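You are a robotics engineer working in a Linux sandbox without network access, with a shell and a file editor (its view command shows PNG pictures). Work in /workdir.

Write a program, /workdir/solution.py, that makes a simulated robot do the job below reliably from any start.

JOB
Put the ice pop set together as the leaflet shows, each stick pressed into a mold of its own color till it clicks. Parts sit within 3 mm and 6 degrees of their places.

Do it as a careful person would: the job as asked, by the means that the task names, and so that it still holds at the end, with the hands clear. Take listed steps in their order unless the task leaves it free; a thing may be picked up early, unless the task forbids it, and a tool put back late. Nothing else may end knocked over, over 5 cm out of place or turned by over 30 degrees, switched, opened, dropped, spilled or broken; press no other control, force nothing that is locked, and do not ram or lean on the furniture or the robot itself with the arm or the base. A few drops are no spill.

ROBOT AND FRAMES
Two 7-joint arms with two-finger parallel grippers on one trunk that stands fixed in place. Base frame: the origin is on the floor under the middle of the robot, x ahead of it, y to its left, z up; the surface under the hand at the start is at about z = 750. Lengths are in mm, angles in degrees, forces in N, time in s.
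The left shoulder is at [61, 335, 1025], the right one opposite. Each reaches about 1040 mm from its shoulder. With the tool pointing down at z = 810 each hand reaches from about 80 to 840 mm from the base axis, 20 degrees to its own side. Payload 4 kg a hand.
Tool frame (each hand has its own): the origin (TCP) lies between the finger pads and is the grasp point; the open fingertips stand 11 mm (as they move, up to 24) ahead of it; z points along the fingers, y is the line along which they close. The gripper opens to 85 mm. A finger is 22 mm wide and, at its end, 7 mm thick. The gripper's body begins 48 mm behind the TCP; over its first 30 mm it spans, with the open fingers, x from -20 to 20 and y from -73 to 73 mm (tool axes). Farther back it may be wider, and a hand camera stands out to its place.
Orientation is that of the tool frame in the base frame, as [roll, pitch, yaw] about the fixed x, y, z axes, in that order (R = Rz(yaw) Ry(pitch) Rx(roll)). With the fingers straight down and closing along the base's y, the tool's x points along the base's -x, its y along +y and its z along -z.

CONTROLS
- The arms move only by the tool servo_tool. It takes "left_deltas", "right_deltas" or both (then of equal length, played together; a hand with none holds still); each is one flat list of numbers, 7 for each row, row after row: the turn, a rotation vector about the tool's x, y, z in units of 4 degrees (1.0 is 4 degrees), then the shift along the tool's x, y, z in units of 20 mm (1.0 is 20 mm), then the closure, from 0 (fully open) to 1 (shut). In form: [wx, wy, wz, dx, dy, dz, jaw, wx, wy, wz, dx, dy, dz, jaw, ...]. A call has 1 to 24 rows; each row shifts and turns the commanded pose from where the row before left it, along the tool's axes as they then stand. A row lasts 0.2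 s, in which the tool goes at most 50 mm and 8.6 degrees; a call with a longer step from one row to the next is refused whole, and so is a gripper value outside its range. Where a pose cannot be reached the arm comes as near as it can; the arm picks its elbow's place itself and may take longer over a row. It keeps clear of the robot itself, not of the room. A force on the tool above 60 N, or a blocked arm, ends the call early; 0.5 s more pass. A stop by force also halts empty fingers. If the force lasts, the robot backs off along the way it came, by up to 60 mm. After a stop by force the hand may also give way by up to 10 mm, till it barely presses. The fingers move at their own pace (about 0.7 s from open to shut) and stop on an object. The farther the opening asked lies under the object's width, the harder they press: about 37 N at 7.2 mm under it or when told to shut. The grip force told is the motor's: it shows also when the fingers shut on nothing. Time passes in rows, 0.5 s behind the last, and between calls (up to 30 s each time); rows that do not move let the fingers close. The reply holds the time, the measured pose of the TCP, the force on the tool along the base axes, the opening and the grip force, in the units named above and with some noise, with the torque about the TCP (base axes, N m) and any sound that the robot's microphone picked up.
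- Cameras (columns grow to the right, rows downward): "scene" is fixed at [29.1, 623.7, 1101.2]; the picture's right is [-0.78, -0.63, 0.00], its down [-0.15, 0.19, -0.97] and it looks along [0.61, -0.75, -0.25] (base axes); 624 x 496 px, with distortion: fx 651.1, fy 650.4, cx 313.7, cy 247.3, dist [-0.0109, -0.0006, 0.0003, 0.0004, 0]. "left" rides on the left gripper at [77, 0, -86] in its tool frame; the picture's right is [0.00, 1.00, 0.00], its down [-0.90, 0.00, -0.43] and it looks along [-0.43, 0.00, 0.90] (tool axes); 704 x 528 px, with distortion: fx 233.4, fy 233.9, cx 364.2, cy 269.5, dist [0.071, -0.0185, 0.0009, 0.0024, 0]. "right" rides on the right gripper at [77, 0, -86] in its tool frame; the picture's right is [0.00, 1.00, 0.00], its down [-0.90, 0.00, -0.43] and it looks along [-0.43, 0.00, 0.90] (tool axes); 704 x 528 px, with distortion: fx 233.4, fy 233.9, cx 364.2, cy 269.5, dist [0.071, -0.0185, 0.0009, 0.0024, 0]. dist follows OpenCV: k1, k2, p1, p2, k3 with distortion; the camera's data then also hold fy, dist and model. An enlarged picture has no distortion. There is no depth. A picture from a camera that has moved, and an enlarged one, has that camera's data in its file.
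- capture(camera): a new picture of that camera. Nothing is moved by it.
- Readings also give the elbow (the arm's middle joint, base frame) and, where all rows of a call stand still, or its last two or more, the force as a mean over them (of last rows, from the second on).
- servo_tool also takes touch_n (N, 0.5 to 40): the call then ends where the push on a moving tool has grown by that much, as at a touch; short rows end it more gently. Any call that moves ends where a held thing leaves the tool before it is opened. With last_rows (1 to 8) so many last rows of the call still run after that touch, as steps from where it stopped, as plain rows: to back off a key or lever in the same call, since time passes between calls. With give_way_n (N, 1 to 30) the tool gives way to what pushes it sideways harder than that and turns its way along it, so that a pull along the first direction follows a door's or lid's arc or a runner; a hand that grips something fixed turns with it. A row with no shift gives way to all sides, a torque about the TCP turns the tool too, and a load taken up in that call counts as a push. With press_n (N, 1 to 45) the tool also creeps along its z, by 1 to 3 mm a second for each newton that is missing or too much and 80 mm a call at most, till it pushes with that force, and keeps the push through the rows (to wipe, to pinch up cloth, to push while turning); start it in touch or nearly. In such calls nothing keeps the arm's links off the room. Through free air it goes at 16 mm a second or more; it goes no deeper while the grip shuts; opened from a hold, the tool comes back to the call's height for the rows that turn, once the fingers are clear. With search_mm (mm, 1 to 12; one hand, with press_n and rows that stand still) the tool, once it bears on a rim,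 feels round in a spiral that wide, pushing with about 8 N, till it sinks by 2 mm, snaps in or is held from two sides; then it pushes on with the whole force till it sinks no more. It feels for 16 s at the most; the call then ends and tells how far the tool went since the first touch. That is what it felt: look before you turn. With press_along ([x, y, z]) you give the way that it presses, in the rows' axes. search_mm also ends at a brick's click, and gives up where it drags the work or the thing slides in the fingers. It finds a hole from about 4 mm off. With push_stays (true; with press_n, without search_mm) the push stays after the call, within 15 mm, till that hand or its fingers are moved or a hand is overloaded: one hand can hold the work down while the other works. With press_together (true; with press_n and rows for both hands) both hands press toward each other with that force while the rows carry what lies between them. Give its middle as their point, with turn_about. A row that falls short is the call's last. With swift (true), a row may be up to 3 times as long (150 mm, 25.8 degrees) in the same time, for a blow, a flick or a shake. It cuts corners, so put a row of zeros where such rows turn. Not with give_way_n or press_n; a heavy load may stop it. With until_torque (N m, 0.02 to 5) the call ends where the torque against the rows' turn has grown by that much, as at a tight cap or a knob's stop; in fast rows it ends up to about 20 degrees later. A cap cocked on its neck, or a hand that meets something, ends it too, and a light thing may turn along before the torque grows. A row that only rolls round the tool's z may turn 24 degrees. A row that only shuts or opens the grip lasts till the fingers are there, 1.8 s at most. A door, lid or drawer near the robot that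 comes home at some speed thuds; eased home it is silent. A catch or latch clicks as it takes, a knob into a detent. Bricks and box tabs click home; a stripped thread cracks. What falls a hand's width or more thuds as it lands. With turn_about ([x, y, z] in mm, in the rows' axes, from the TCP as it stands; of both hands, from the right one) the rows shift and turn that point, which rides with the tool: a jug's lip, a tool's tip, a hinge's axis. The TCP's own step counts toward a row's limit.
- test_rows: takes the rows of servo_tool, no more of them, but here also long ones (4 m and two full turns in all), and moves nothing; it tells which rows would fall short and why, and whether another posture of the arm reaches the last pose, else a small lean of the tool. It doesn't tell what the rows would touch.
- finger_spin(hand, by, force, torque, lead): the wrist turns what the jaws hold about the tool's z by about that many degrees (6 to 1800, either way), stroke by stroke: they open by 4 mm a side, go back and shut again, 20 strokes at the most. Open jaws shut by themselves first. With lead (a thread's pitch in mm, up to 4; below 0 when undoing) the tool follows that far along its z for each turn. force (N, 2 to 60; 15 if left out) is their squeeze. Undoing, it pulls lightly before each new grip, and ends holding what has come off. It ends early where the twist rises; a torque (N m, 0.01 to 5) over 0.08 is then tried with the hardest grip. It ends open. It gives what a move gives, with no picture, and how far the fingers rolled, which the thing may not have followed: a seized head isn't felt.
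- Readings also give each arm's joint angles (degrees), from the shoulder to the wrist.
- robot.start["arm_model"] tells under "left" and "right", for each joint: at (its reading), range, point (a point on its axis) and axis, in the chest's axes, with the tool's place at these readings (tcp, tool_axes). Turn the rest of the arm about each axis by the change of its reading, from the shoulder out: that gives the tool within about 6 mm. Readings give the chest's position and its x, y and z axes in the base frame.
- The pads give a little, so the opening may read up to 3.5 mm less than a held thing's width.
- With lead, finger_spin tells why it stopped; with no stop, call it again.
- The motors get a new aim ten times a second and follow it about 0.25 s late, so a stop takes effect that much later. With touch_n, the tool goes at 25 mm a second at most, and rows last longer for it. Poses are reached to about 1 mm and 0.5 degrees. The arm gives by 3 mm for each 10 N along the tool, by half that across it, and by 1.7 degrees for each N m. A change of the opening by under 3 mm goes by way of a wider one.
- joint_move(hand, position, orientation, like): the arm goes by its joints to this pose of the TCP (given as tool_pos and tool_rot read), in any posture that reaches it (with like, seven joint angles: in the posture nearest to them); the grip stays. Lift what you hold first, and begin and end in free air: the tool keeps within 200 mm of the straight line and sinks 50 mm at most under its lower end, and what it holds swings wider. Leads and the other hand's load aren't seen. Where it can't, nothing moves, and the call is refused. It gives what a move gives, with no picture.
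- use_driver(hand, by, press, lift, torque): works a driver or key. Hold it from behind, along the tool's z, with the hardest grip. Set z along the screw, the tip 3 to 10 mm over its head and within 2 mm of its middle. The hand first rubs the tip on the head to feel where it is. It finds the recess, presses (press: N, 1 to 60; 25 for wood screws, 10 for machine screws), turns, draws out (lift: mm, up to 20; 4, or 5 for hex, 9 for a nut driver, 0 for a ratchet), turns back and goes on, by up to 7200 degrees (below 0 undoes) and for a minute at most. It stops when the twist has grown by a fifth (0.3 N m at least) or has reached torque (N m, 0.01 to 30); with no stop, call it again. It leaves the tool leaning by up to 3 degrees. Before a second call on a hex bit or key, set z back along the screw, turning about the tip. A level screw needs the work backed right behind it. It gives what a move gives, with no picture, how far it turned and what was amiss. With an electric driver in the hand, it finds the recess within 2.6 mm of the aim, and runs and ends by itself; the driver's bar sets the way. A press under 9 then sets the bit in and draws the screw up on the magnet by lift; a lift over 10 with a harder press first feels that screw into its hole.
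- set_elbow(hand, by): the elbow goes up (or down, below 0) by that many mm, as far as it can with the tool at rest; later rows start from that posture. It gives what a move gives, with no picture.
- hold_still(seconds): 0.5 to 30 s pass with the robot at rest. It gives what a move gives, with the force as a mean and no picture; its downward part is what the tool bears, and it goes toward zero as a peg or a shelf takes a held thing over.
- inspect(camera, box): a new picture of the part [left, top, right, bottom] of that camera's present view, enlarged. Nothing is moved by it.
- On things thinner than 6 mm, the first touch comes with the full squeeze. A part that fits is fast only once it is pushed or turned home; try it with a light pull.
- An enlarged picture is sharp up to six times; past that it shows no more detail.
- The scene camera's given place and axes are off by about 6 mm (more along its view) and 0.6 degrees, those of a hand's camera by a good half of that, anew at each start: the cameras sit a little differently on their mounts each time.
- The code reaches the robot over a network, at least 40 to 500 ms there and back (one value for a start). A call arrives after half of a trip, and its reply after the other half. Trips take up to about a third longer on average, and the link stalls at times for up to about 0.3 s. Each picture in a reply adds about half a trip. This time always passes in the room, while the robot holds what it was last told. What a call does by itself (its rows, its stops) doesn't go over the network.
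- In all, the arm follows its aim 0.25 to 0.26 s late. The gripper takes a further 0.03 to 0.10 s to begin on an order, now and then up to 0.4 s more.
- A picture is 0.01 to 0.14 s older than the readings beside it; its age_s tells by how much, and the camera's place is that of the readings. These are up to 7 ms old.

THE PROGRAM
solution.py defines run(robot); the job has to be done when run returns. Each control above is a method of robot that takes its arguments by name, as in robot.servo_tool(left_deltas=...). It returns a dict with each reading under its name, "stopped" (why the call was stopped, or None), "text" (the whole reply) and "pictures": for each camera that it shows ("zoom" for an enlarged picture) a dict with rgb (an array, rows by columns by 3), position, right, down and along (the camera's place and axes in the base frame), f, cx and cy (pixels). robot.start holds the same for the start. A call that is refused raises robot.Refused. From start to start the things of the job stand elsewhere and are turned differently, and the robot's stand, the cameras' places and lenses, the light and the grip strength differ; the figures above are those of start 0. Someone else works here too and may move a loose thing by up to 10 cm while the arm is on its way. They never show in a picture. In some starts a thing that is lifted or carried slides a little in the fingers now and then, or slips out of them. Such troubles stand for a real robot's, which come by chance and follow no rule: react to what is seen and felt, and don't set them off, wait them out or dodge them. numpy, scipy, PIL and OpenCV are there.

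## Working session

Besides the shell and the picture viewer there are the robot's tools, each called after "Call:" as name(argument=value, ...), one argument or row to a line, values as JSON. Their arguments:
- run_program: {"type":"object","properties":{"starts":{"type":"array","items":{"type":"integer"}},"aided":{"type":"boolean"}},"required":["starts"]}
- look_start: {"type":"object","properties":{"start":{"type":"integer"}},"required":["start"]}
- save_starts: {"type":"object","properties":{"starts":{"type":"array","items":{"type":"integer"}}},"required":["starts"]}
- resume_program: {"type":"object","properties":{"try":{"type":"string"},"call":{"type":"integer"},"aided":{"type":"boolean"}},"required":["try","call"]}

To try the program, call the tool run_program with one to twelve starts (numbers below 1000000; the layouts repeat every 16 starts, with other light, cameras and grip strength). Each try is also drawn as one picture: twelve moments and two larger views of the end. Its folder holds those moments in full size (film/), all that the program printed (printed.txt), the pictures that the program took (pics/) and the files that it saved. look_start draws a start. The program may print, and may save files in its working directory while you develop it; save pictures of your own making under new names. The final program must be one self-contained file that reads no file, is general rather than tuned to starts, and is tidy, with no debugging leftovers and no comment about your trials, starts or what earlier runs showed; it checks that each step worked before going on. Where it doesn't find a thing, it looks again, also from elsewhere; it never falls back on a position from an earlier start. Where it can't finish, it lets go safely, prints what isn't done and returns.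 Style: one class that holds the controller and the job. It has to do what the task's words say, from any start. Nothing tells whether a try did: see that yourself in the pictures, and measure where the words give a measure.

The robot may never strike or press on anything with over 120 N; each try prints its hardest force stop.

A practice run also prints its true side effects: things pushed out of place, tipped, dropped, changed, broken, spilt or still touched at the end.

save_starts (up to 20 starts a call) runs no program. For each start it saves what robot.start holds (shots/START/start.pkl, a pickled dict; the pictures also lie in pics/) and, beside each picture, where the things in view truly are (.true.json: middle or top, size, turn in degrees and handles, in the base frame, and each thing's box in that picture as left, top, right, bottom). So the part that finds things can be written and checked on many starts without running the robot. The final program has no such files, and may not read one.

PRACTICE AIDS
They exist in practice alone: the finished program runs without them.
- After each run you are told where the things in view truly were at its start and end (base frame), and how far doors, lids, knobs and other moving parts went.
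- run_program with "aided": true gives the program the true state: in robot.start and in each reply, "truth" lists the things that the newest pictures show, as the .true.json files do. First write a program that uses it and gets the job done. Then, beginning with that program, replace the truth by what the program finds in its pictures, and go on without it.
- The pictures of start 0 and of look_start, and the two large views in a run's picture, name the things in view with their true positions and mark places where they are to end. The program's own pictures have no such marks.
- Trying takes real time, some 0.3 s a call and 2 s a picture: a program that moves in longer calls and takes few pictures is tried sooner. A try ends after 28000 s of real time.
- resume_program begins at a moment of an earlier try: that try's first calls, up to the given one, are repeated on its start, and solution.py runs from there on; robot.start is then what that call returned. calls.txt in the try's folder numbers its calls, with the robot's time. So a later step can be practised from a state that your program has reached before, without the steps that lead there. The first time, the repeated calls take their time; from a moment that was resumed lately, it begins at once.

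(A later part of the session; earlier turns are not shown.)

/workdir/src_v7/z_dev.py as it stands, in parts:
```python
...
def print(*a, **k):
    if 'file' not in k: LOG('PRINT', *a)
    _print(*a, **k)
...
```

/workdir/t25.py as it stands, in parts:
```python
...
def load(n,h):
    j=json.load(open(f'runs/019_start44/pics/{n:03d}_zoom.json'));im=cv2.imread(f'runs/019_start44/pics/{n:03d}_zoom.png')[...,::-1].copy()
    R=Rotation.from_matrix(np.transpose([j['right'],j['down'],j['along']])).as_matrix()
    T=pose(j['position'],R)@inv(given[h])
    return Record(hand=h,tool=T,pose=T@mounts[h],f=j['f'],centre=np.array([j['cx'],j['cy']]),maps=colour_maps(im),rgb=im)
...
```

Call:
run_program(
  starts=[77,78,79,80,81,82,83,84,85,86],
  aided=false,
)

```text
start 77: the program ran to its end; ended at 1662 s after 870 calls; force stops 0; side effects: none; picture: runs/026_start77/film.png
truly, at the start (base frame, mm): blue stand leg middle [693.0, 55.0, 804.0], turned -90.0 degrees; blue stand leg middle [693.0, -295.0, 804.0], turned -90.0 degrees; white rack plate middle [698.0, -120.0, 776.0], turned -90.0 degrees; red ice pop mold middle [520.0, 320.0, 793.0], turned -53.0 degrees; yellow ice pop mold middle [416.0, 46.0, 793.0], turned 142.0 degrees; green ice pop mold middle [404.0, -178.0, 793.0], turned -171.0 degrees; green ice pop mold middle [669.0, 183.0, 805.0], turned 158.0 degrees; red ice pop mold middle [636.0, 105.0, 805.0], turned 119.0 degrees; yellow ice pop mold middle [451.0, 233.0, 805.0], turned -89.0 degrees; red ice pop stick middle [637.0, -410.0, 779.0], turned -95.0 degrees; yellow ice pop stick middle [400.0, -299.0, 767.0], turned 158.0 degrees; green ice pop stick middle [562.0, -515.0, 779.0], turned 34.0 degrees; green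 ice pop stick middle [717.0, -395.0, 779.0], turned 18.0 degrees; red ice pop stick middle [464.0, -300.0, 779.0], turned 12.0 degrees; yellow ice pop stick middle [322.0, -99.0, 767.0], turned -77.0 degrees; ice pop stand foot middle [538.0, -120.0, 775.0], turned -90.0 degrees
truly, at the end (base frame, mm): blue stand leg middle [538.0, -12.0, 810.0], turned -90.0 degrees; blue stand leg middle [538.0, -228.0, 810.0], turned 90.0 degrees; white rack plate middle [539.0, -119.0, 852.0], turned -90.0 degrees; red ice pop mold middle [508.0, -119.0, 817.0], turned 90.0 degrees; yellow ice pop mold middle [507.0, -184.0, 817.0], turned -90.0 degrees; green ice pop mold middle [506.0, -54.0, 817.0], turned -94.0 degrees; green ice pop mold middle [571.0, -184.0, 817.0], turned 91.0 degrees; red ice pop mold middle [571.0, -55.0, 817.0], turned 90.0 degrees; yellow ice pop mold middle [570.0, -121.0, 817.0], turned 91.0 degrees; red ice pop stick middle [508.0, -119.0, 858.0], turned 91.0 degrees; yellow ice pop stick middle [570.0, -121.0, 858.0], turned 91.0 degrees; green ice pop stick middle [506.0, -54.0, 858.0], turned -90.0 degrees; green ice pop stick middle [571.0, -183.0, 858.0], turned 90.0 degrees; red ice pop stick middle [571.0, -54.0, 858.0], turned 90.0 degrees; yellow ice pop stick middle [507.0, -184.0, 858.0], turned 90.0 degrees; tray divider middle [388.0, 641.0, 788.0], turned -90.0 degrees
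the blue leg slipped out; looking again
the blue leg slipped out; looking again
the left hand missed the blue leg; looking again
the left hand missed the blue leg; looking again
the yellow mold slipped out; looking again
the yellow stick slipped out; looking again
the yellow stick lay out of reach and has been shifted; looking again
the yellow stick lay out of reach and has been shifted; looking again
the yellow stick lay out of reach and has been shifted; looking again
The set is put together.

start 78: the program ran to its end; ended at 955 s after 515 calls; force stops 0; side effects: none; picture: runs/026_start78/film.png
truly, at the start (base frame, mm): blue stand leg middle [743.0, 205.0, 804.0], turned -90.0 degrees; blue stand leg middle [743.0, -145.0, 804.0], turned -90.0 degrees; white rack plate middle [748.0, 30.0, 776.0], turned -90.0 degrees; red ice pop mold middle [624.0, 369.0, 805.0], turned 87.0 degrees; yellow ice pop mold middle [497.0, 272.0, 805.0], turned 112.0 degrees; green ice pop mold middle [684.0, 374.0, 805.0], turned 96.0 degrees; green ice pop mold middle [748.0, 292.0, 805.0], turned 77.0 degrees; red ice pop mold middle [547.0, 435.0, 805.0], turned 10.0 degrees; yellow ice pop mold middle [623.0, 230.0, 805.0], turned -90.0 degrees; red ice pop stick middle [594.0, -407.0, 768.0], turned 49.0 degrees; yellow ice pop stick middle [701.0, -206.0, 779.0], turned 111.0 degrees; green ice pop stick middle [508.0, -154.0, 779.0], turned -77.0 degrees; green ice pop stick middle [680.0, -361.0, 779.0], turned 135.0 degrees; red ice pop stick middle [590.0, -284.0, 779.0], turned 3.0 degrees; yellow ice pop stick middle [493.0, -250.0, 777.0], turned -71.0 degrees; ice pop stand foot middle [588.0, 30.0, 775.0], turned -90.0 degrees
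truly, at the end (base frame, mm): blue stand leg middle [589.0, -78.0, 810.0], turned -90.0 degrees; blue stand leg middle [589.0, 138.0, 810.0], turned -90.0 degrees; white rack plate middle [589.0, 30.0, 852.0], turned -90.0 degrees; red ice pop mold middle [558.0, 30.0, 817.0], turned 90.0 degrees; yellow ice pop mold middle [621.0, 30.0, 817.0], turned 91.0 degrees; green ice pop mold middle [557.0, 94.0, 817.0], turned 92.0 degrees; green ice pop mold middle [621.0, -34.0, 817.0], turned -87.0 degrees; red ice pop mold middle [621.0, 95.0, 817.0], turned -88.0 degrees; yellow ice pop mold middle [558.0, -34.0, 817.0], turned 91.0 degrees; red ice pop stick middle [620.0, 95.0, 858.0], turned 90.0 degrees; yellow ice pop stick middle [558.0, -34.0, 858.0], turned 91.0 degrees; green ice pop stick middle [621.0, -34.0, 858.0], turned 90.0 degrees; green ice pop stick middle [557.0, 95.0, 858.0], turned 90.0 degrees; red ice pop stick middle [558.0, 30.0, 858.0], turned 89.0 degrees; yellow ice pop stick middle [621.0, 29.0, 858.0], turned -88.0 degrees
the white plate slipped out; looking again
The set is put together.

start 79: the program ran to its end; ended at 1030 s after 560 calls; force stops 0; side effects: none; picture: runs/026_start79/film.png
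truly, at the start (base frame, mm): blue stand leg middle [743.0, 205.0, 804.0], turned -90.0 degrees; blue stand leg middle [743.0, -145.0, 804.0], turned -90.0 degrees; white rack plate middle [748.0, 30.0, 776.0], turned -90.0 degrees; red ice pop mold middle [698.0, 297.0, 805.0], turned -19.0 degrees; yellow ice pop mold middle [724.0, 360.0, 805.0], turned -146.0 degrees; green ice pop mold middle [791.0, 282.0, 805.0], turned -30.0 degrees; green ice pop mold middle [462.0, 302.0, 793.0], turned -10.0 degrees; red ice pop mold middle [525.0, 430.0, 805.0], turned 1.0 degrees; yellow ice pop mold middle [440.0, 195.0, 763.0], turned 66.0 degrees; red ice pop stick middle [738.0, -282.0, 779.0], turned 20.0 degrees; yellow ice pop stick middle [667.0, -443.0, 767.0], turned 81.0 degrees; green ice pop stick middle [472.0, -353.0, 768.0], turned -160.0 degrees; green ice pop stick middle [372.0, -218.0, 767.0], turned -63.0 degrees; red ice pop stick middle [664.0, -286.0, 779.0], turned 16.0 degrees; yellow ice pop stick middle [505.0, -30.0, 779.0], turned 49.0 degrees; ice pop stand foot middle [588.0, 30.0, 775.0], turned -90.0 degrees
truly, at the end (base frame, mm): blue stand leg middle [589.0, -78.0, 810.0], turned -90.0 degrees; blue stand leg middle [588.0, 138.0, 810.0], turned -90.0 degrees; white rack plate middle [589.0, 30.0, 852.0], turned -90.0 degrees; red ice pop mold middle [622.0, 95.0, 817.0], turned -89.0 degrees; yellow ice pop mold middle [622.0, 30.0, 817.0], turned -90.0 degrees; green ice pop mold middle [621.0, -34.0, 817.0], turned -89.0 degrees; green ice pop mold middle [557.0, 95.0, 817.0], turned 90.0 degrees; red ice pop mold middle [557.0, 30.0, 817.0], turned 90.0 degrees; yellow ice pop mold middle [557.0, -34.0, 817.0], turned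 -89.0 degrees; red ice pop stick middle [557.0, 30.0, 858.0], turned -90.0 degrees; yellow ice pop stick middle [557.0, -33.0, 858.0], turned 91.0 degrees; green ice pop stick middle [557.0, 95.0, 858.0], turned 90.0 degrees; green ice pop stick middle [621.0, -35.0, 858.0], turned 90.0 degrees; red ice pop stick middle [621.0, 95.0, 858.0], turned 90.0 degrees; yellow ice pop stick middle [621.0, 30.0, 858.0], turned 90.0 degrees
the yellow stick slipped out; looking again
the red stick slipped out; looking again
The set is put together.

start 80: the program ran to its end; ended at 799 s after 453 calls; force stops 0; side effects: none; picture: runs/026_start80/film.png
truly, at the start (base frame, mm): blue stand leg middle [693.0, 55.0, 804.0], turned -90.0 degrees; blue stand leg middle [693.0, -295.0, 804.0], turned -90.0 degrees; white rack plate middle [698.0, -120.0, 776.0], turned -90.0 degrees; red ice pop mold middle [628.0, 247.0, 805.0], turned 63.0 degrees; yellow ice pop mold middle [694.0, 100.0, 805.0], turned -161.0 degrees; green ice pop mold middle [396.0, 115.0, 763.0], turned 78.0 degrees; green ice pop mold middle [704.0, 170.0, 805.0], turned 135.0 degrees; red ice pop mold middle [530.0, 294.0, 805.0], turned -165.0 degrees; yellow ice pop mold middle [629.0, 146.0, 805.0], turned 92.0 degrees; red ice pop stick middle [525.0, -292.0, 779.0], turned -171.0 degrees; yellow ice pop stick middle [636.0, -350.0, 779.0], turned -112.0 degrees; green ice pop stick middle [421.0, -326.0, 767.0], turned -134.0 degrees; green ice pop stick middle [414.0, -91.0, 766.0], turned -56.0 degrees; red ice pop stick middle [387.0, -159.0, 766.0], turned -14.0 degrees; yellow ice pop stick middle [410.0, -464.0, 767.0], turned 2.0 degrees; ice pop stand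 foot middle [538.0, -120.0, 775.0], turned -90.0 degrees
truly, at the end (base frame, mm): blue stand leg middle [539.0, -228.0, 810.0], turned 90.0 degrees; blue stand leg middle [538.0, -12.0, 810.0], turned 90.0 degrees; white rack plate middle [539.0, -120.0, 852.0], turned -90.0 degrees; red ice pop mold middle [572.0, -56.0, 817.0], turned 90.0 degrees; yellow ice pop mold middle [572.0, -120.0, 817.0], turned -90.0 degrees; green ice pop mold middle [572.0, -184.0, 817.0], turned -90.0 degrees; green ice pop mold middle [506.0, -58.0, 817.0], turned 90.0 degrees; red ice pop mold middle [508.0, -121.0, 817.0], turned -90.0 degrees; yellow ice pop mold middle [508.0, -185.0, 817.0], turned 91.0 degrees; red ice pop stick middle [571.0, -56.0, 858.0], turned 89.0 degrees; yellow ice pop stick middle [508.0, -186.0, 858.0], turned 90.0 degrees; green ice pop stick middle [571.0, -185.0, 858.0], turned 91.0 degrees; green ice pop stick middle [506.0, -58.0, 858.0], turned -90.0 degrees; red ice pop stick middle [508.0, -121.0, 858.0], turned -89.0 degrees; yellow ice pop stick middle [571.0, -119.0, 858.0], turned 90.0 degrees; tray divider middle [388.0, 641.0, 788.0], turned -90.0 degrees
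The set is put together.

start 81: the program ran to its end; ended at 753 s after 422 calls; force stops 0; side effects: none; picture: runs/026_start81/film.png
truly, at the start (base frame, mm): blue stand leg middle [693.0, 205.0, 804.0], turned -90.0 degrees; blue stand leg middle [693.0, -145.0, 804.0], turned -90.0 degrees; white rack plate middle [698.0, 30.0, 776.0], turned -90.0 degrees; red ice pop mold middle [679.0, 275.0, 805.0], turned 92.0 degrees; yellow ice pop mold middle [645.0, 416.0, 805.0], turned -36.0 degrees; green ice pop mold middle [406.0, 318.0, 793.0], turned -17.0 degrees; green ice pop mold middle [406.0, 204.0, 793.0], turned -121.0 degrees; red ice pop mold middle [422.0, 395.0, 793.0], turned 160.0 degrees; yellow ice pop mold middle [573.0, 415.0, 805.0], turned 164.0 degrees; red ice pop stick middle [547.0, -373.0, 779.0], turned 164.0 degrees; yellow ice pop stick middle [650.0, -290.0, 779.0], turned 167.0 degrees; green ice pop stick middle [503.0, -197.0, 812.0], turned 91.0 degrees; green ice pop stick middle [423.0, -72.0, 766.0], turned -68.0 degrees; red ice pop stick middle [444.0, -295.0, 776.0], turned 82.0 degrees; yellow ice pop stick middle [690.0, -228.0, 779.0], turned 22.0 degrees; ice pop stand foot middle [538.0, 30.0, 775.0], turned -90.0 degrees
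truly, at the end (base frame, mm): blue stand leg middle [538.0, -78.0, 810.0], turned -90.0 degrees; blue stand leg middle [538.0, 138.0, 810.0], turned 90.0 degrees; white rack plate middle [539.0, 30.0, 852.0], turned -90.0 degrees; red ice pop mold middle [506.0, 31.0, 817.0], turned -90.0 degrees; yellow ice pop mold middle [570.0, 30.0, 817.0], turned -90.0 degrees; green ice pop mold middle [507.0, 94.0, 817.0], turned 90.0 degrees; green ice pop mold middle [571.0, -34.0, 817.0], turned 89.0 degrees; red ice pop mold middle [571.0, 94.0, 817.0], turned 91.0 degrees; yellow ice pop mold middle [506.0, -33.0, 817.0], turned -88.0 degrees; red ice pop stick middle [506.0, 30.0, 858.0], turned 90.0 degrees; yellow ice pop stick middle [506.0, -33.0, 858.0], turned 91.0 degrees; green ice pop stick middle [571.0, -35.0, 858.0], turned 91.0 degrees; green ice pop stick middle [507.0, 95.0, 858.0], turned -86.0 degrees; red ice pop stick middle [571.0, 95.0, 858.0], turned 91.0 degrees; yellow ice pop stick middle [570.0, 30.0, 858.0], turned 90.0 degrees
The set is put together.

start 82: the program ran to its end; ended at 825 s after 451 calls; force stops 0; side effects: none; picture: runs/026_start82/film.png
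truly, at the start (base frame, mm): blue stand leg middle [743.0, 205.0, 804.0], turned -90.0 degrees; blue stand leg middle [743.0, -145.0, 804.0], turned -90.0 degrees; white rack plate middle [748.0, 30.0, 776.0], turned -90.0 degrees; red ice pop mold middle [679.0, 432.0, 805.0], turned 80.0 degrees; yellow ice pop mold middle [788.0, 281.0, 805.0], turned -91.0 degrees; green ice pop mold middle [710.0, 287.0, 805.0], turned 164.0 degrees; green ice pop mold middle [460.0, 363.0, 793.0], turned -131.0 degrees; red ice pop mold middle [519.0, 446.0, 805.0], turned -94.0 degrees; yellow ice pop mold middle [463.0, 178.0, 793.0], turned -112.0 degrees; red ice pop stick middle [511.0, -327.0, 779.0], turned 170.0 degrees; yellow ice pop stick middle [631.0, -365.0, 779.0], turned -58.0 degrees; green ice pop stick middle [593.0, -339.0, 779.0], turned -11.0 degrees; green ice pop stick middle [753.0, -190.0, 779.0], turned 108.0 degrees; red ice pop stick middle [709.0, -304.0, 779.0], turned -45.0 degrees; yellow ice pop stick middle [661.0, -299.0, 778.0], turned -146.0 degrees; ice pop stand foot middle [588.0, 30.0, 775.0], turned -90.0 degrees
truly, at the end (base frame, mm): blue stand leg middle [589.0, -78.0, 810.0], turned -90.0 degrees; blue stand leg middle [588.0, 138.0, 810.0], turned -90.0 degrees; white rack plate middle [589.0, 30.0, 852.0], turned -90.0 degrees; red ice pop mold middle [556.0, 29.0, 817.0], turned 90.0 degrees; yellow ice pop mold middle [557.0, -35.0, 817.0], turned -90.0 degrees; green ice pop mold middle [621.0, -34.0, 817.0], turned 91.0 degrees; green ice pop mold middle [556.0, 94.0, 817.0], turned 91.0 degrees; red ice pop mold middle [621.0, 94.0, 817.0], turned 90.0 degrees; yellow ice pop mold middle [622.0, 30.0, 817.0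], turned -90.0 degrees; red ice pop stick middle [556.0, 30.0, 858.0], turned 90.0 degrees; yellow ice pop stick middle [557.0, -35.0, 858.0], turned -89.0 degrees; green ice pop stick middle [556.0, 94.0, 858.0], turned 90.0 degrees; green ice pop stick middle [620.0, -35.0, 858.0], turned 90.0 degrees; red ice pop stick middle [621.0, 94.0, 858.0], turned 90.0 degrees; yellow ice pop stick middle [622.0, 30.0, 858.0], turned -93.0 degrees
The set is put together.

start 83: the program ran to its end; ended at 763 s after 446 calls; force stops 0; side effects: none; picture: runs/026_start83/film.png
truly, at the start (base frame, mm): blue stand leg middle [743.0, 205.0, 804.0], turned -90.0 degrees; blue stand leg middle [743.0, -145.0, 804.0], turned -90.0 degrees; white rack plate middle [748.0, 30.0, 776.0], turned -90.0 degrees; red ice pop mold middle [712.0, 369.0, 805.0], turned 137.0 degrees; yellow ice pop mold middle [513.0, 443.0, 805.0], turned 12.0 degrees; green ice pop mold middle [462.0, 56.0, 793.0], turned 16.0 degrees; green ice pop mold middle [496.0, 352.0, 805.0], turned -99.0 degrees; red ice pop mold middle [701.0, 288.0, 805.0], turned 17.0 degrees; yellow ice pop mold middle [468.0, 171.0, 793.0], turned -57.0 degrees; red ice pop stick middle [698.0, -199.0, 779.0], turned -151.0 degrees; yellow ice pop stick middle [672.0, -384.0, 779.0], turned -44.0 degrees; green ice pop stick middle [548.0, -354.0, 779.0], turned -129.0 degrees; green ice pop stick middle [671.0, -275.0, 779.0], turned -169.0 degrees; red ice pop stick middle [423.0, -202.0, 767.0], turned 157.0 degrees; yellow ice pop stick middle [468.0, -234.0, 767.0], turned -3.0 degrees; ice pop stand foot middle [588.0, 30.0, 775.0], turned -90.0 degrees
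truly, at the end (base frame, mm): blue stand leg middle [589.0, -78.0, 810.0], turned -90.0 degrees; blue stand leg middle [588.0, 138.0, 810.0], turned -90.0 degrees; white rack plate middle [589.0, 31.0, 852.0], turned -90.0 degrees; red ice pop mold middle [622.0, 94.0, 817.0], turned -90.0 degrees; yellow ice pop mold middle [621.0, 31.0, 817.0], turned 90.0 degrees; green ice pop mold middle [622.0, -34.0, 817.0], turned 91.0 degrees; green ice pop mold middle [558.0, 96.0, 817.0], turned -88.0 degrees; red ice pop mold middle [558.0, 30.0, 817.0], turned -89.0 degrees; yellow ice pop mold middle [558.0, -33.0, 817.0], turned -88.0 degrees; red ice pop stick middle [558.0, 32.0, 858.0], turned 90.0 degrees; yellow ice pop stick middle [621.0, 30.0, 858.0], turned 87.0 degrees; green ice pop stick middle [558.0, 96.0, 858.0], turned 90.0 degrees; green ice pop stick middle [621.0, -32.0, 858.0], turned 90.0 degrees; red ice pop stick middle [621.0, 95.0, 858.0], turned 89.0 degrees; yellow ice pop stick middle [558.0, -32.0, 858.0], turned 90.0 degrees
The set is put together.

start 84: the program ran to its end; ended at 1317 s after 616 calls; force stops 0; side effects: none; picture: runs/026_start84/film.png
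truly, at the start (base frame, mm): blue stand leg middle [743.0, 105.0, 804.0], turned -90.0 degrees; blue stand leg middle [743.0, -245.0, 804.0], turned -90.0 degrees; white rack plate middle [748.0, -70.0, 776.0], turned -90.0 degrees; red ice pop mold middle [540.0, 438.0, 763.0], turned 138.0 degrees; yellow ice pop mold middle [675.0, 304.0, 805.0], turned 12.0 degrees; green ice pop mold middle [496.0, 273.0, 805.0], turned 55.0 degrees; green ice pop mold middle [498.0, 161.0, 805.0], turned 176.0 degrees; red ice pop mold middle [481.0, -18.0, 793.0], turned 110.0 degrees; yellow ice pop mold middle [473.0, 74.0, 793.0], turned 88.0 degrees; red ice pop stick middle [475.0, -247.0, 770.0], turned 178.0 degrees; yellow ice pop stick middle [510.0, -177.0, 777.0], turned 93.0 degrees; green ice pop stick middle [778.0, -352.0, 779.0], turned -113.0 degrees; green ice pop stick middle [709.0, -337.0, 779.0], turned -154.0 degrees; red ice pop stick middle [627.0, -210.0, 780.0], turned -72.0 degrees; yellow ice pop stick middle [710.0, -456.0, 779.0], turned 113.0 degrees; ice pop stand foot middle [588.0, -70.0, 775.0], turned -90.0 degrees
truly, at the end (base frame, mm): blue stand leg middle [588.0, 38.0, 810.0], turned -90.0 degrees; blue stand leg middle [588.0, -178.0, 810.0], turned -90.0 degrees; white rack plate middle [589.0, -70.0, 852.0], turned -90.0 degrees; red ice pop mold middle [621.0, -7.0, 817.0], turned 90.0 degrees; yellow ice pop mold middle [557.0, -136.0, 817.0], turned -90.0 degrees; green ice pop mold middle [621.0, -134.0, 817.0], turned 91.0 degrees; green ice pop mold middle [556.0, -6.0, 817.0], turned -90.0 degrees; red ice pop mold middle [556.0, -69.0, 817.0], turned 90.0 degrees; yellow ice pop mold middle [621.0, -69.0, 817.0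], turned 89.0 degrees; red ice pop stick middle [620.0, -7.0, 858.0], turned 91.0 degrees; yellow ice pop stick middle [620.0, -69.0, 858.0], turned 90.0 degrees; green ice pop stick middle [556.0, -6.0, 858.0], turned 88.0 degrees; green ice pop stick middle [621.0, -134.0, 858.0], turned 90.0 degrees; red ice pop stick middle [556.0, -70.0, 858.0], turned -89.0 degrees; yellow ice pop stick middle [557.0, -135.0, 858.0], turned 91.0 degrees; tray divider middle [438.0, 691.0, 788.0], turned -90.0 degrees
the red stick slipped out; looking again
the red stick is no longer where it was; looking again
The set is put together.

start 85: the program ran to its end; ended at 892 s after 463 calls; force stops 0; side effects: none; picture: runs/026_start85/film.png
truly, at the start (base frame, mm): blue stand leg middle [693.0, 255.0, 804.0], turned -90.0 degrees; blue stand leg middle [693.0, -95.0, 804.0], turned -90.0 degrees; white rack plate middle [698.0, 80.0, 776.0], turned -90.0 degrees; red ice pop mold middle [616.0, 255.0, 805.0], turned -96.0 degrees; yellow ice pop mold middle [455.0, 323.0, 805.0], turned -81.0 degrees; green ice pop mold middle [626.0, 473.0, 805.0], turned -105.0 degrees; green ice pop mold middle [497.0, 495.0, 805.0], turned 53.0 degrees; red ice pop mold middle [386.0, 253.0, 763.0], turned -104.0 degrees; yellow ice pop mold middle [703.0, 326.0, 805.0], turned 162.0 degrees; red ice pop stick middle [671.0, -235.0, 779.0], turned -148.0 degrees; yellow ice pop stick middle [373.0, 74.0, 767.0], turned 156.0 degrees; green ice pop stick middle [656.0, -293.0, 779.0], turned -97.0 degrees; green ice pop stick middle [448.0, -312.0, 779.0], turned 143.0 degrees; red ice pop stick middle [624.0, -152.0, 779.0], turned 175.0 degrees;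 yellow ice pop stick middle [263.0, -72.0, 767.0], turned -92.0 degrees; ice pop stand foot middle [538.0, 80.0, 775.0], turned -90.0 degrees
truly, at the end (base frame, mm): blue stand leg middle [539.0, -28.0, 810.0], turned -90.0 degrees; blue stand leg middle [538.0, 188.0, 810.0], turned -90.0 degrees; white rack plate middle [539.0, 80.0, 852.0], turned -90.0 degrees; red ice pop mold middle [507.0, 78.0, 817.0], turned -90.0 degrees; yellow ice pop mold middle [571.0, 79.0, 817.0], turned -89.0 degrees; green ice pop mold middle [571.0, 16.0, 817.0], turned 92.0 degrees; green ice pop mold middle [507.0, 143.0, 817.0], turned 91.0 degrees; red ice pop mold middle [570.0, 144.0, 817.0], turned 91.0 degrees; yellow ice pop mold middle [507.0, 15.0, 817.0], turned 90.0 degrees; red ice pop stick middle [569.0, 145.0, 858.0], turned 89.0 degrees; yellow ice pop stick middle [507.0, 15.0, 858.0], turned 91.0 degrees; green ice pop stick middle [507.0, 144.0, 858.0], turned -90.0 degrees; green ice pop stick middle [570.0, 15.0, 858.0], turned 91.0 degrees; red ice pop stick middle [507.0, 80.0, 858.0], turned 89.0 degrees; yellow ice pop stick middle [571.0, 79.0, 858.0], turned -90.0 degrees
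The set is put together.

start 86: the program ran to its end; ended at 900 s after 499 calls; force stops 0; side effects: none; picture: runs/026_start86/film.png
truly, at the start (base frame, mm): blue stand leg middle [743.0, 105.0, 804.0], turned -90.0 degrees; blue stand leg middle [743.0, -245.0, 804.0], turned -90.0 degrees; white rack plate middle [748.0, -70.0, 776.0], turned -90.0 degrees; red ice pop mold middle [678.0, 288.0, 805.0], turned 59.0 degrees; yellow ice pop mold middle [460.0, 180.0, 793.0], turned -102.0 degrees; green ice pop mold middle [715.0, 184.0, 805.0], turned 144.0 degrees; green ice pop mold middle [597.0, 344.0, 805.0], turned -31.0 degrees; red ice pop mold middle [804.0, 189.0, 805.0], turned 133.0 degrees; yellow ice pop mold middle [511.0, 97.0, 805.0], turned -125.0 degrees; red ice pop stick middle [547.0, -458.0, 779.0], turned 67.0 degrees; yellow ice pop stick middle [455.0, -100.0, 767.0], turned -39.0 degrees; green ice pop stick middle [740.0, -396.0, 779.0], turned 124.0 degrees; green ice pop stick middle [387.0, -358.0, 767.0], turned 94.0 degrees; red ice pop stick middle [513.0, -302.0, 779.0], turned -95.0 degrees; yellow ice pop stick middle [735.0, -288.0, 779.0], turned -127.0 degrees; ice pop stand foot middle [588.0, -70.0, 775.0], turned -90.0 degrees
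truly, at the end (base frame, mm): blue stand leg middle [588.0, -178.0, 810.0], turned -90.0 degrees; blue stand leg middle [588.0, 38.0, 810.0], turned -90.0 degrees; white rack plate middle [588.0, -70.0, 852.0], turned -90.0 degrees; red ice pop mold middle [556.0, -70.0, 817.0], turned -89.0 degrees; yellow ice pop mold middle [557.0, -135.0, 817.0], turned -90.0 degrees; green ice pop mold middle [621.0, -134.0, 817.0], turned 91.0 degrees; green ice pop mold middle [555.0, -6.0, 817.0], turned 92.0 degrees; red ice pop mold middle [619.0, -5.0, 817.0], turned 92.0 degrees; yellow ice pop mold middle [621.0, -70.0, 817.0], turned -90.0 degrees; red ice pop stick middle [556.0, -70.0, 858.0], turned 91.0 degrees; yellow ice pop stick middle [620.0, -69.0, 858.0], turned -88.0 degrees; green ice pop stick middle [555.0, -6.0, 858.0], turned 89.0 degrees; green ice pop stick middle [621.0, -135.0, 858.0], turned -90.0 degrees; red ice pop stick middle [619.0, -5.0, 858.0], turned 89.0 degrees; yellow ice pop stick middle [557.0, -135.0, 858.0], turned 90.0 degrees; tray divider middle [438.0, 691.0, 788.0], turned -90.0 degrees
The set is put together.
```

```bash
cd /workdir && cat > e026.txt <<'E'
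77 538 -120|538 -12 810 -90,538 -228 810 90|539 -119 852 -90|r 508 -119 817 90,y 507 -184 817 -90,g 506 -54 817 -94,g 571 -184 817 91,r 571 -55 817 90,y 570 -121 817 91|r 508 -119 858 91,y 570 -121 858 91,g 506 -54 858 -90,g 571 -183 858 90,r 571 -54 858 90,y 507 -184 858 90
78 588 30|589 -78 810 -90,589 138 810 -90|589 30 852 -90|r 558 30 817 90,y 621 30 817 91,g 557 94 817 92,g 621 -34 817 -87,r 621 95 817 -88,y 558 -34 817 91|r 620 95 858 90,y 558 -34 858 91,g 621 -34 858 90,g 557 95 858 90,r 558 30 858 89,y 621 29 858 -88
79 588 30|589 -78 810 -90,588 138 810 -90|589 30 852 -90|r 622 95 817 -89,y 622 30 817 -90,g 621 -34 817 -89,g 557 95 817 90,r 557 30 817 90,y 557 -34 817 -89|r 557 30 858 -90,y 557 -33 858 91,g 557 95 858 90,g 621 -35 858 90,r 621 95 858 90,y 621 30 858 90
80 538 -120|539 -228 810 90,538 -12 810 90|539 -120 852 -90|r 572 -56 817 90,y 572 -120 817 -90,g 572 -184 817 -90,g 506 -58 817 90,r 508 -121 817 -90,y 508 -185 817 91|r 571 -56 858 89,y 508 -186 858 90,g 571 -185 858 91,g 506 -58 858 -90,r 508 -121 858 -89,y 571 -119 858 90
81 538 30|538 -78 810 -90,538 138 810 90|539 30 852 -90|r 506 31 817 -90,y 570 30 817 -90,g 507 94 817 90,g 571 -34 817 89,r 571 94 817 91,y 506 -33 817 -88|r 506 30 858 90,y 506 -33 858 91,g 571 -35 858 91,g 507 95 858 -86,r 571 95 858 91,y 570 30 858 90
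82 588 30|589 -78 810 -90,588 138 810 -90|589 30 852 -90|r 556 29 817 90,y 557 -35 817 -90,g 621 -34 817 91,g 556 94 817 91,r 621 94 817 90,y 622 30 817 -90|r 556 30 858 90,y 557 -35 858 -89,g 556 94 858 90,g 620 -35 858 90,r 621 94 858 90,y 622 30 858 -93
83 588 30|589 -78 810 -90,588 138 810 -90|589 31 852 -90|r 622 94 817 -90,y 621 31 817 90,g 622 -34 817 91,g 558 96 817 -88,r 558 30 817 -89,y 558 -33 817 -88|r 558 32 858 90,y 621 30 858 87,g 558 96 858 90,g 621 -32 858 90,r 621 95 858 89,y 558 -32 858 90
84 588 -70|588 38 810 -90,588 -178 810 -90|589 -70 852 -90|r 621 -7 817 90,y 557 -136 817 -90,g 621 -134 817 91,g 556 -6 817 -90,r 556 -69 817 90,y 621 -69 817 89|r 620 -7 858 91,y 620 -69 858 90,g 556 -6 858 88,g 621 -134 858 90,r 556 -70 858 -89,y 557 -135 858 91
85 538 80|539 -28 810 -90,538 188 810 -90|539 80 852 -90|r 507 78 817 -90,y 571 79 817 -89,g 571 16 817 92,g 507 143 817 91,r 570 144 817 91,y 507 15 817 90|r 569 145 858 89,y 507 15 858 91,g 507 144 858 -90,g 570 15 858 91,r 507 80 858 89,y 571 79 858 -90
86 588 -70|588 -178 810 -90,588 38 810 -90|588 -70 852 -90|r 556 -70 817 -89,y 557 -135 817 -90,g 621 -134 817 91,g 555 -6 817 92,r 619 -5 817 92,y 621 -70 817 -90|r 556 -70 858 91,y 620 -69 858 -88,g 555 -6 858 89,g 621 -135 858 -90,r 619 -5 858 89,y 557 -135 858 90
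E
python3 verify.py e026.txt; md5sum solution.py sol_026.py; ls runs/026_start77; head -5 runs/026_start77/calls.txt | cut -c1-300; for s in 77 78 79 80 81 82 83 84 85 86; do echo $s $(grep -ciE 'snap|click' runs/026_start$s/calls.txt); done; python3 -c "
import json;d=json.load(open('shots/36/pics/'+sorted(f for f in __import__('os').listdir('shots/36/pics') if 'true' in f)[0]));print(json.dumps(d)[:900])"
```

```text
77 colours True worst mm vs the foot as it first stood 2.2 vs the stand as it ends 2.2 worst deg 4.0
78 colours True worst mm vs the foot as it first stood 2.0 vs the stand as it ends 1.4 worst deg 3.0
79 colours True worst mm vs the foot as it first stood 2.2 vs the stand as it ends 2.0 worst deg 1.0
80 colours True worst mm vs the foot as it first stood 2.8 vs the stand as it ends 2.2 worst deg 1.0
81 colours True worst mm vs the foot as it first stood 1.4 vs the stand as it ends 1.4 worst deg 4.0
82 colours True worst mm vs the foot as it first stood 2.0 vs the stand as it ends 1.5 worst deg 3.0
83 colours True worst mm vs the foot as it first stood 2.8 vs the stand as it ends 2.8 worst deg 3.0
84 colours True worst mm vs the foot as it first stood 2.2 vs the stand as it ends 2.2 worst deg 2.0
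85 colours True worst mm vs the foot as it first stood 2.2 vs the stand as it ends 1.9 worst deg 2.0
86 colours True worst mm vs the foot as it first stood 1.4 vs the stand as it ends 1.4 worst deg 2.0
a4f75fd479fd85c01a936dbbec815651  solution.py
a4f75fd479fd85c01a936dbbec815651  sol_026.py
calls.txt
film
film.png
pics
printed.txt
solution.py
1 2.5 s joint_move
2 5.0 s joint_move
3 7.1 s joint_move
4 7.2 s inspect
5 9.9 s joint_move
77 0
78 0
79 0
80 0
81 0
82 0
83 0
84 0
85 0
86 0
{"time_s": 0.0, "things": [{"name": "blue stand leg", "centre": [743.0, 105.0, 804.0], "size": [8.0, 50.0, 84.0], "yaw": -90.0, "tilt": 0, "foot_top_z": [762.0, 846.0], "box": [306, 329, 320, 375]}, {"name": "blue stand leg", "centre": [743.0, -245.0, 804.0], "size": [8.0, 50.0, 84.0], "yaw": -90.0, "tilt": 0, "foot_top_z": [762.0, 846.0], "box": [74, 332, 129, 381]}, {"name": "white rack plate", "centre": [748.0, -70.0, 776.0], "size": [245.0, 115.0, 28.0], "yaw": -90.0, "tilt": 0, "foot_top_z": [762.0, 790.0], "box": [147, 313, 294, 365]}, {"name": "red ice pop mold", "centre": [540.0, 439.0, 763.0], "size": [51.0, 31.0, 86.0], "yaw": 138.0, "tilt": 86, "foot_top_z": [741.0, 785.0], "box": [495, 204, 556, 262]}, {"name": "yellow ice pop mold", "centre": [675.0, 304.0, 805.0], "size": [51.0, 31.0, 86.0], "yaw": 12.0, "tilt": 0, "foot_top_z": [762.0, 848.0], "box": [418, 298, 448, 351]},
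```

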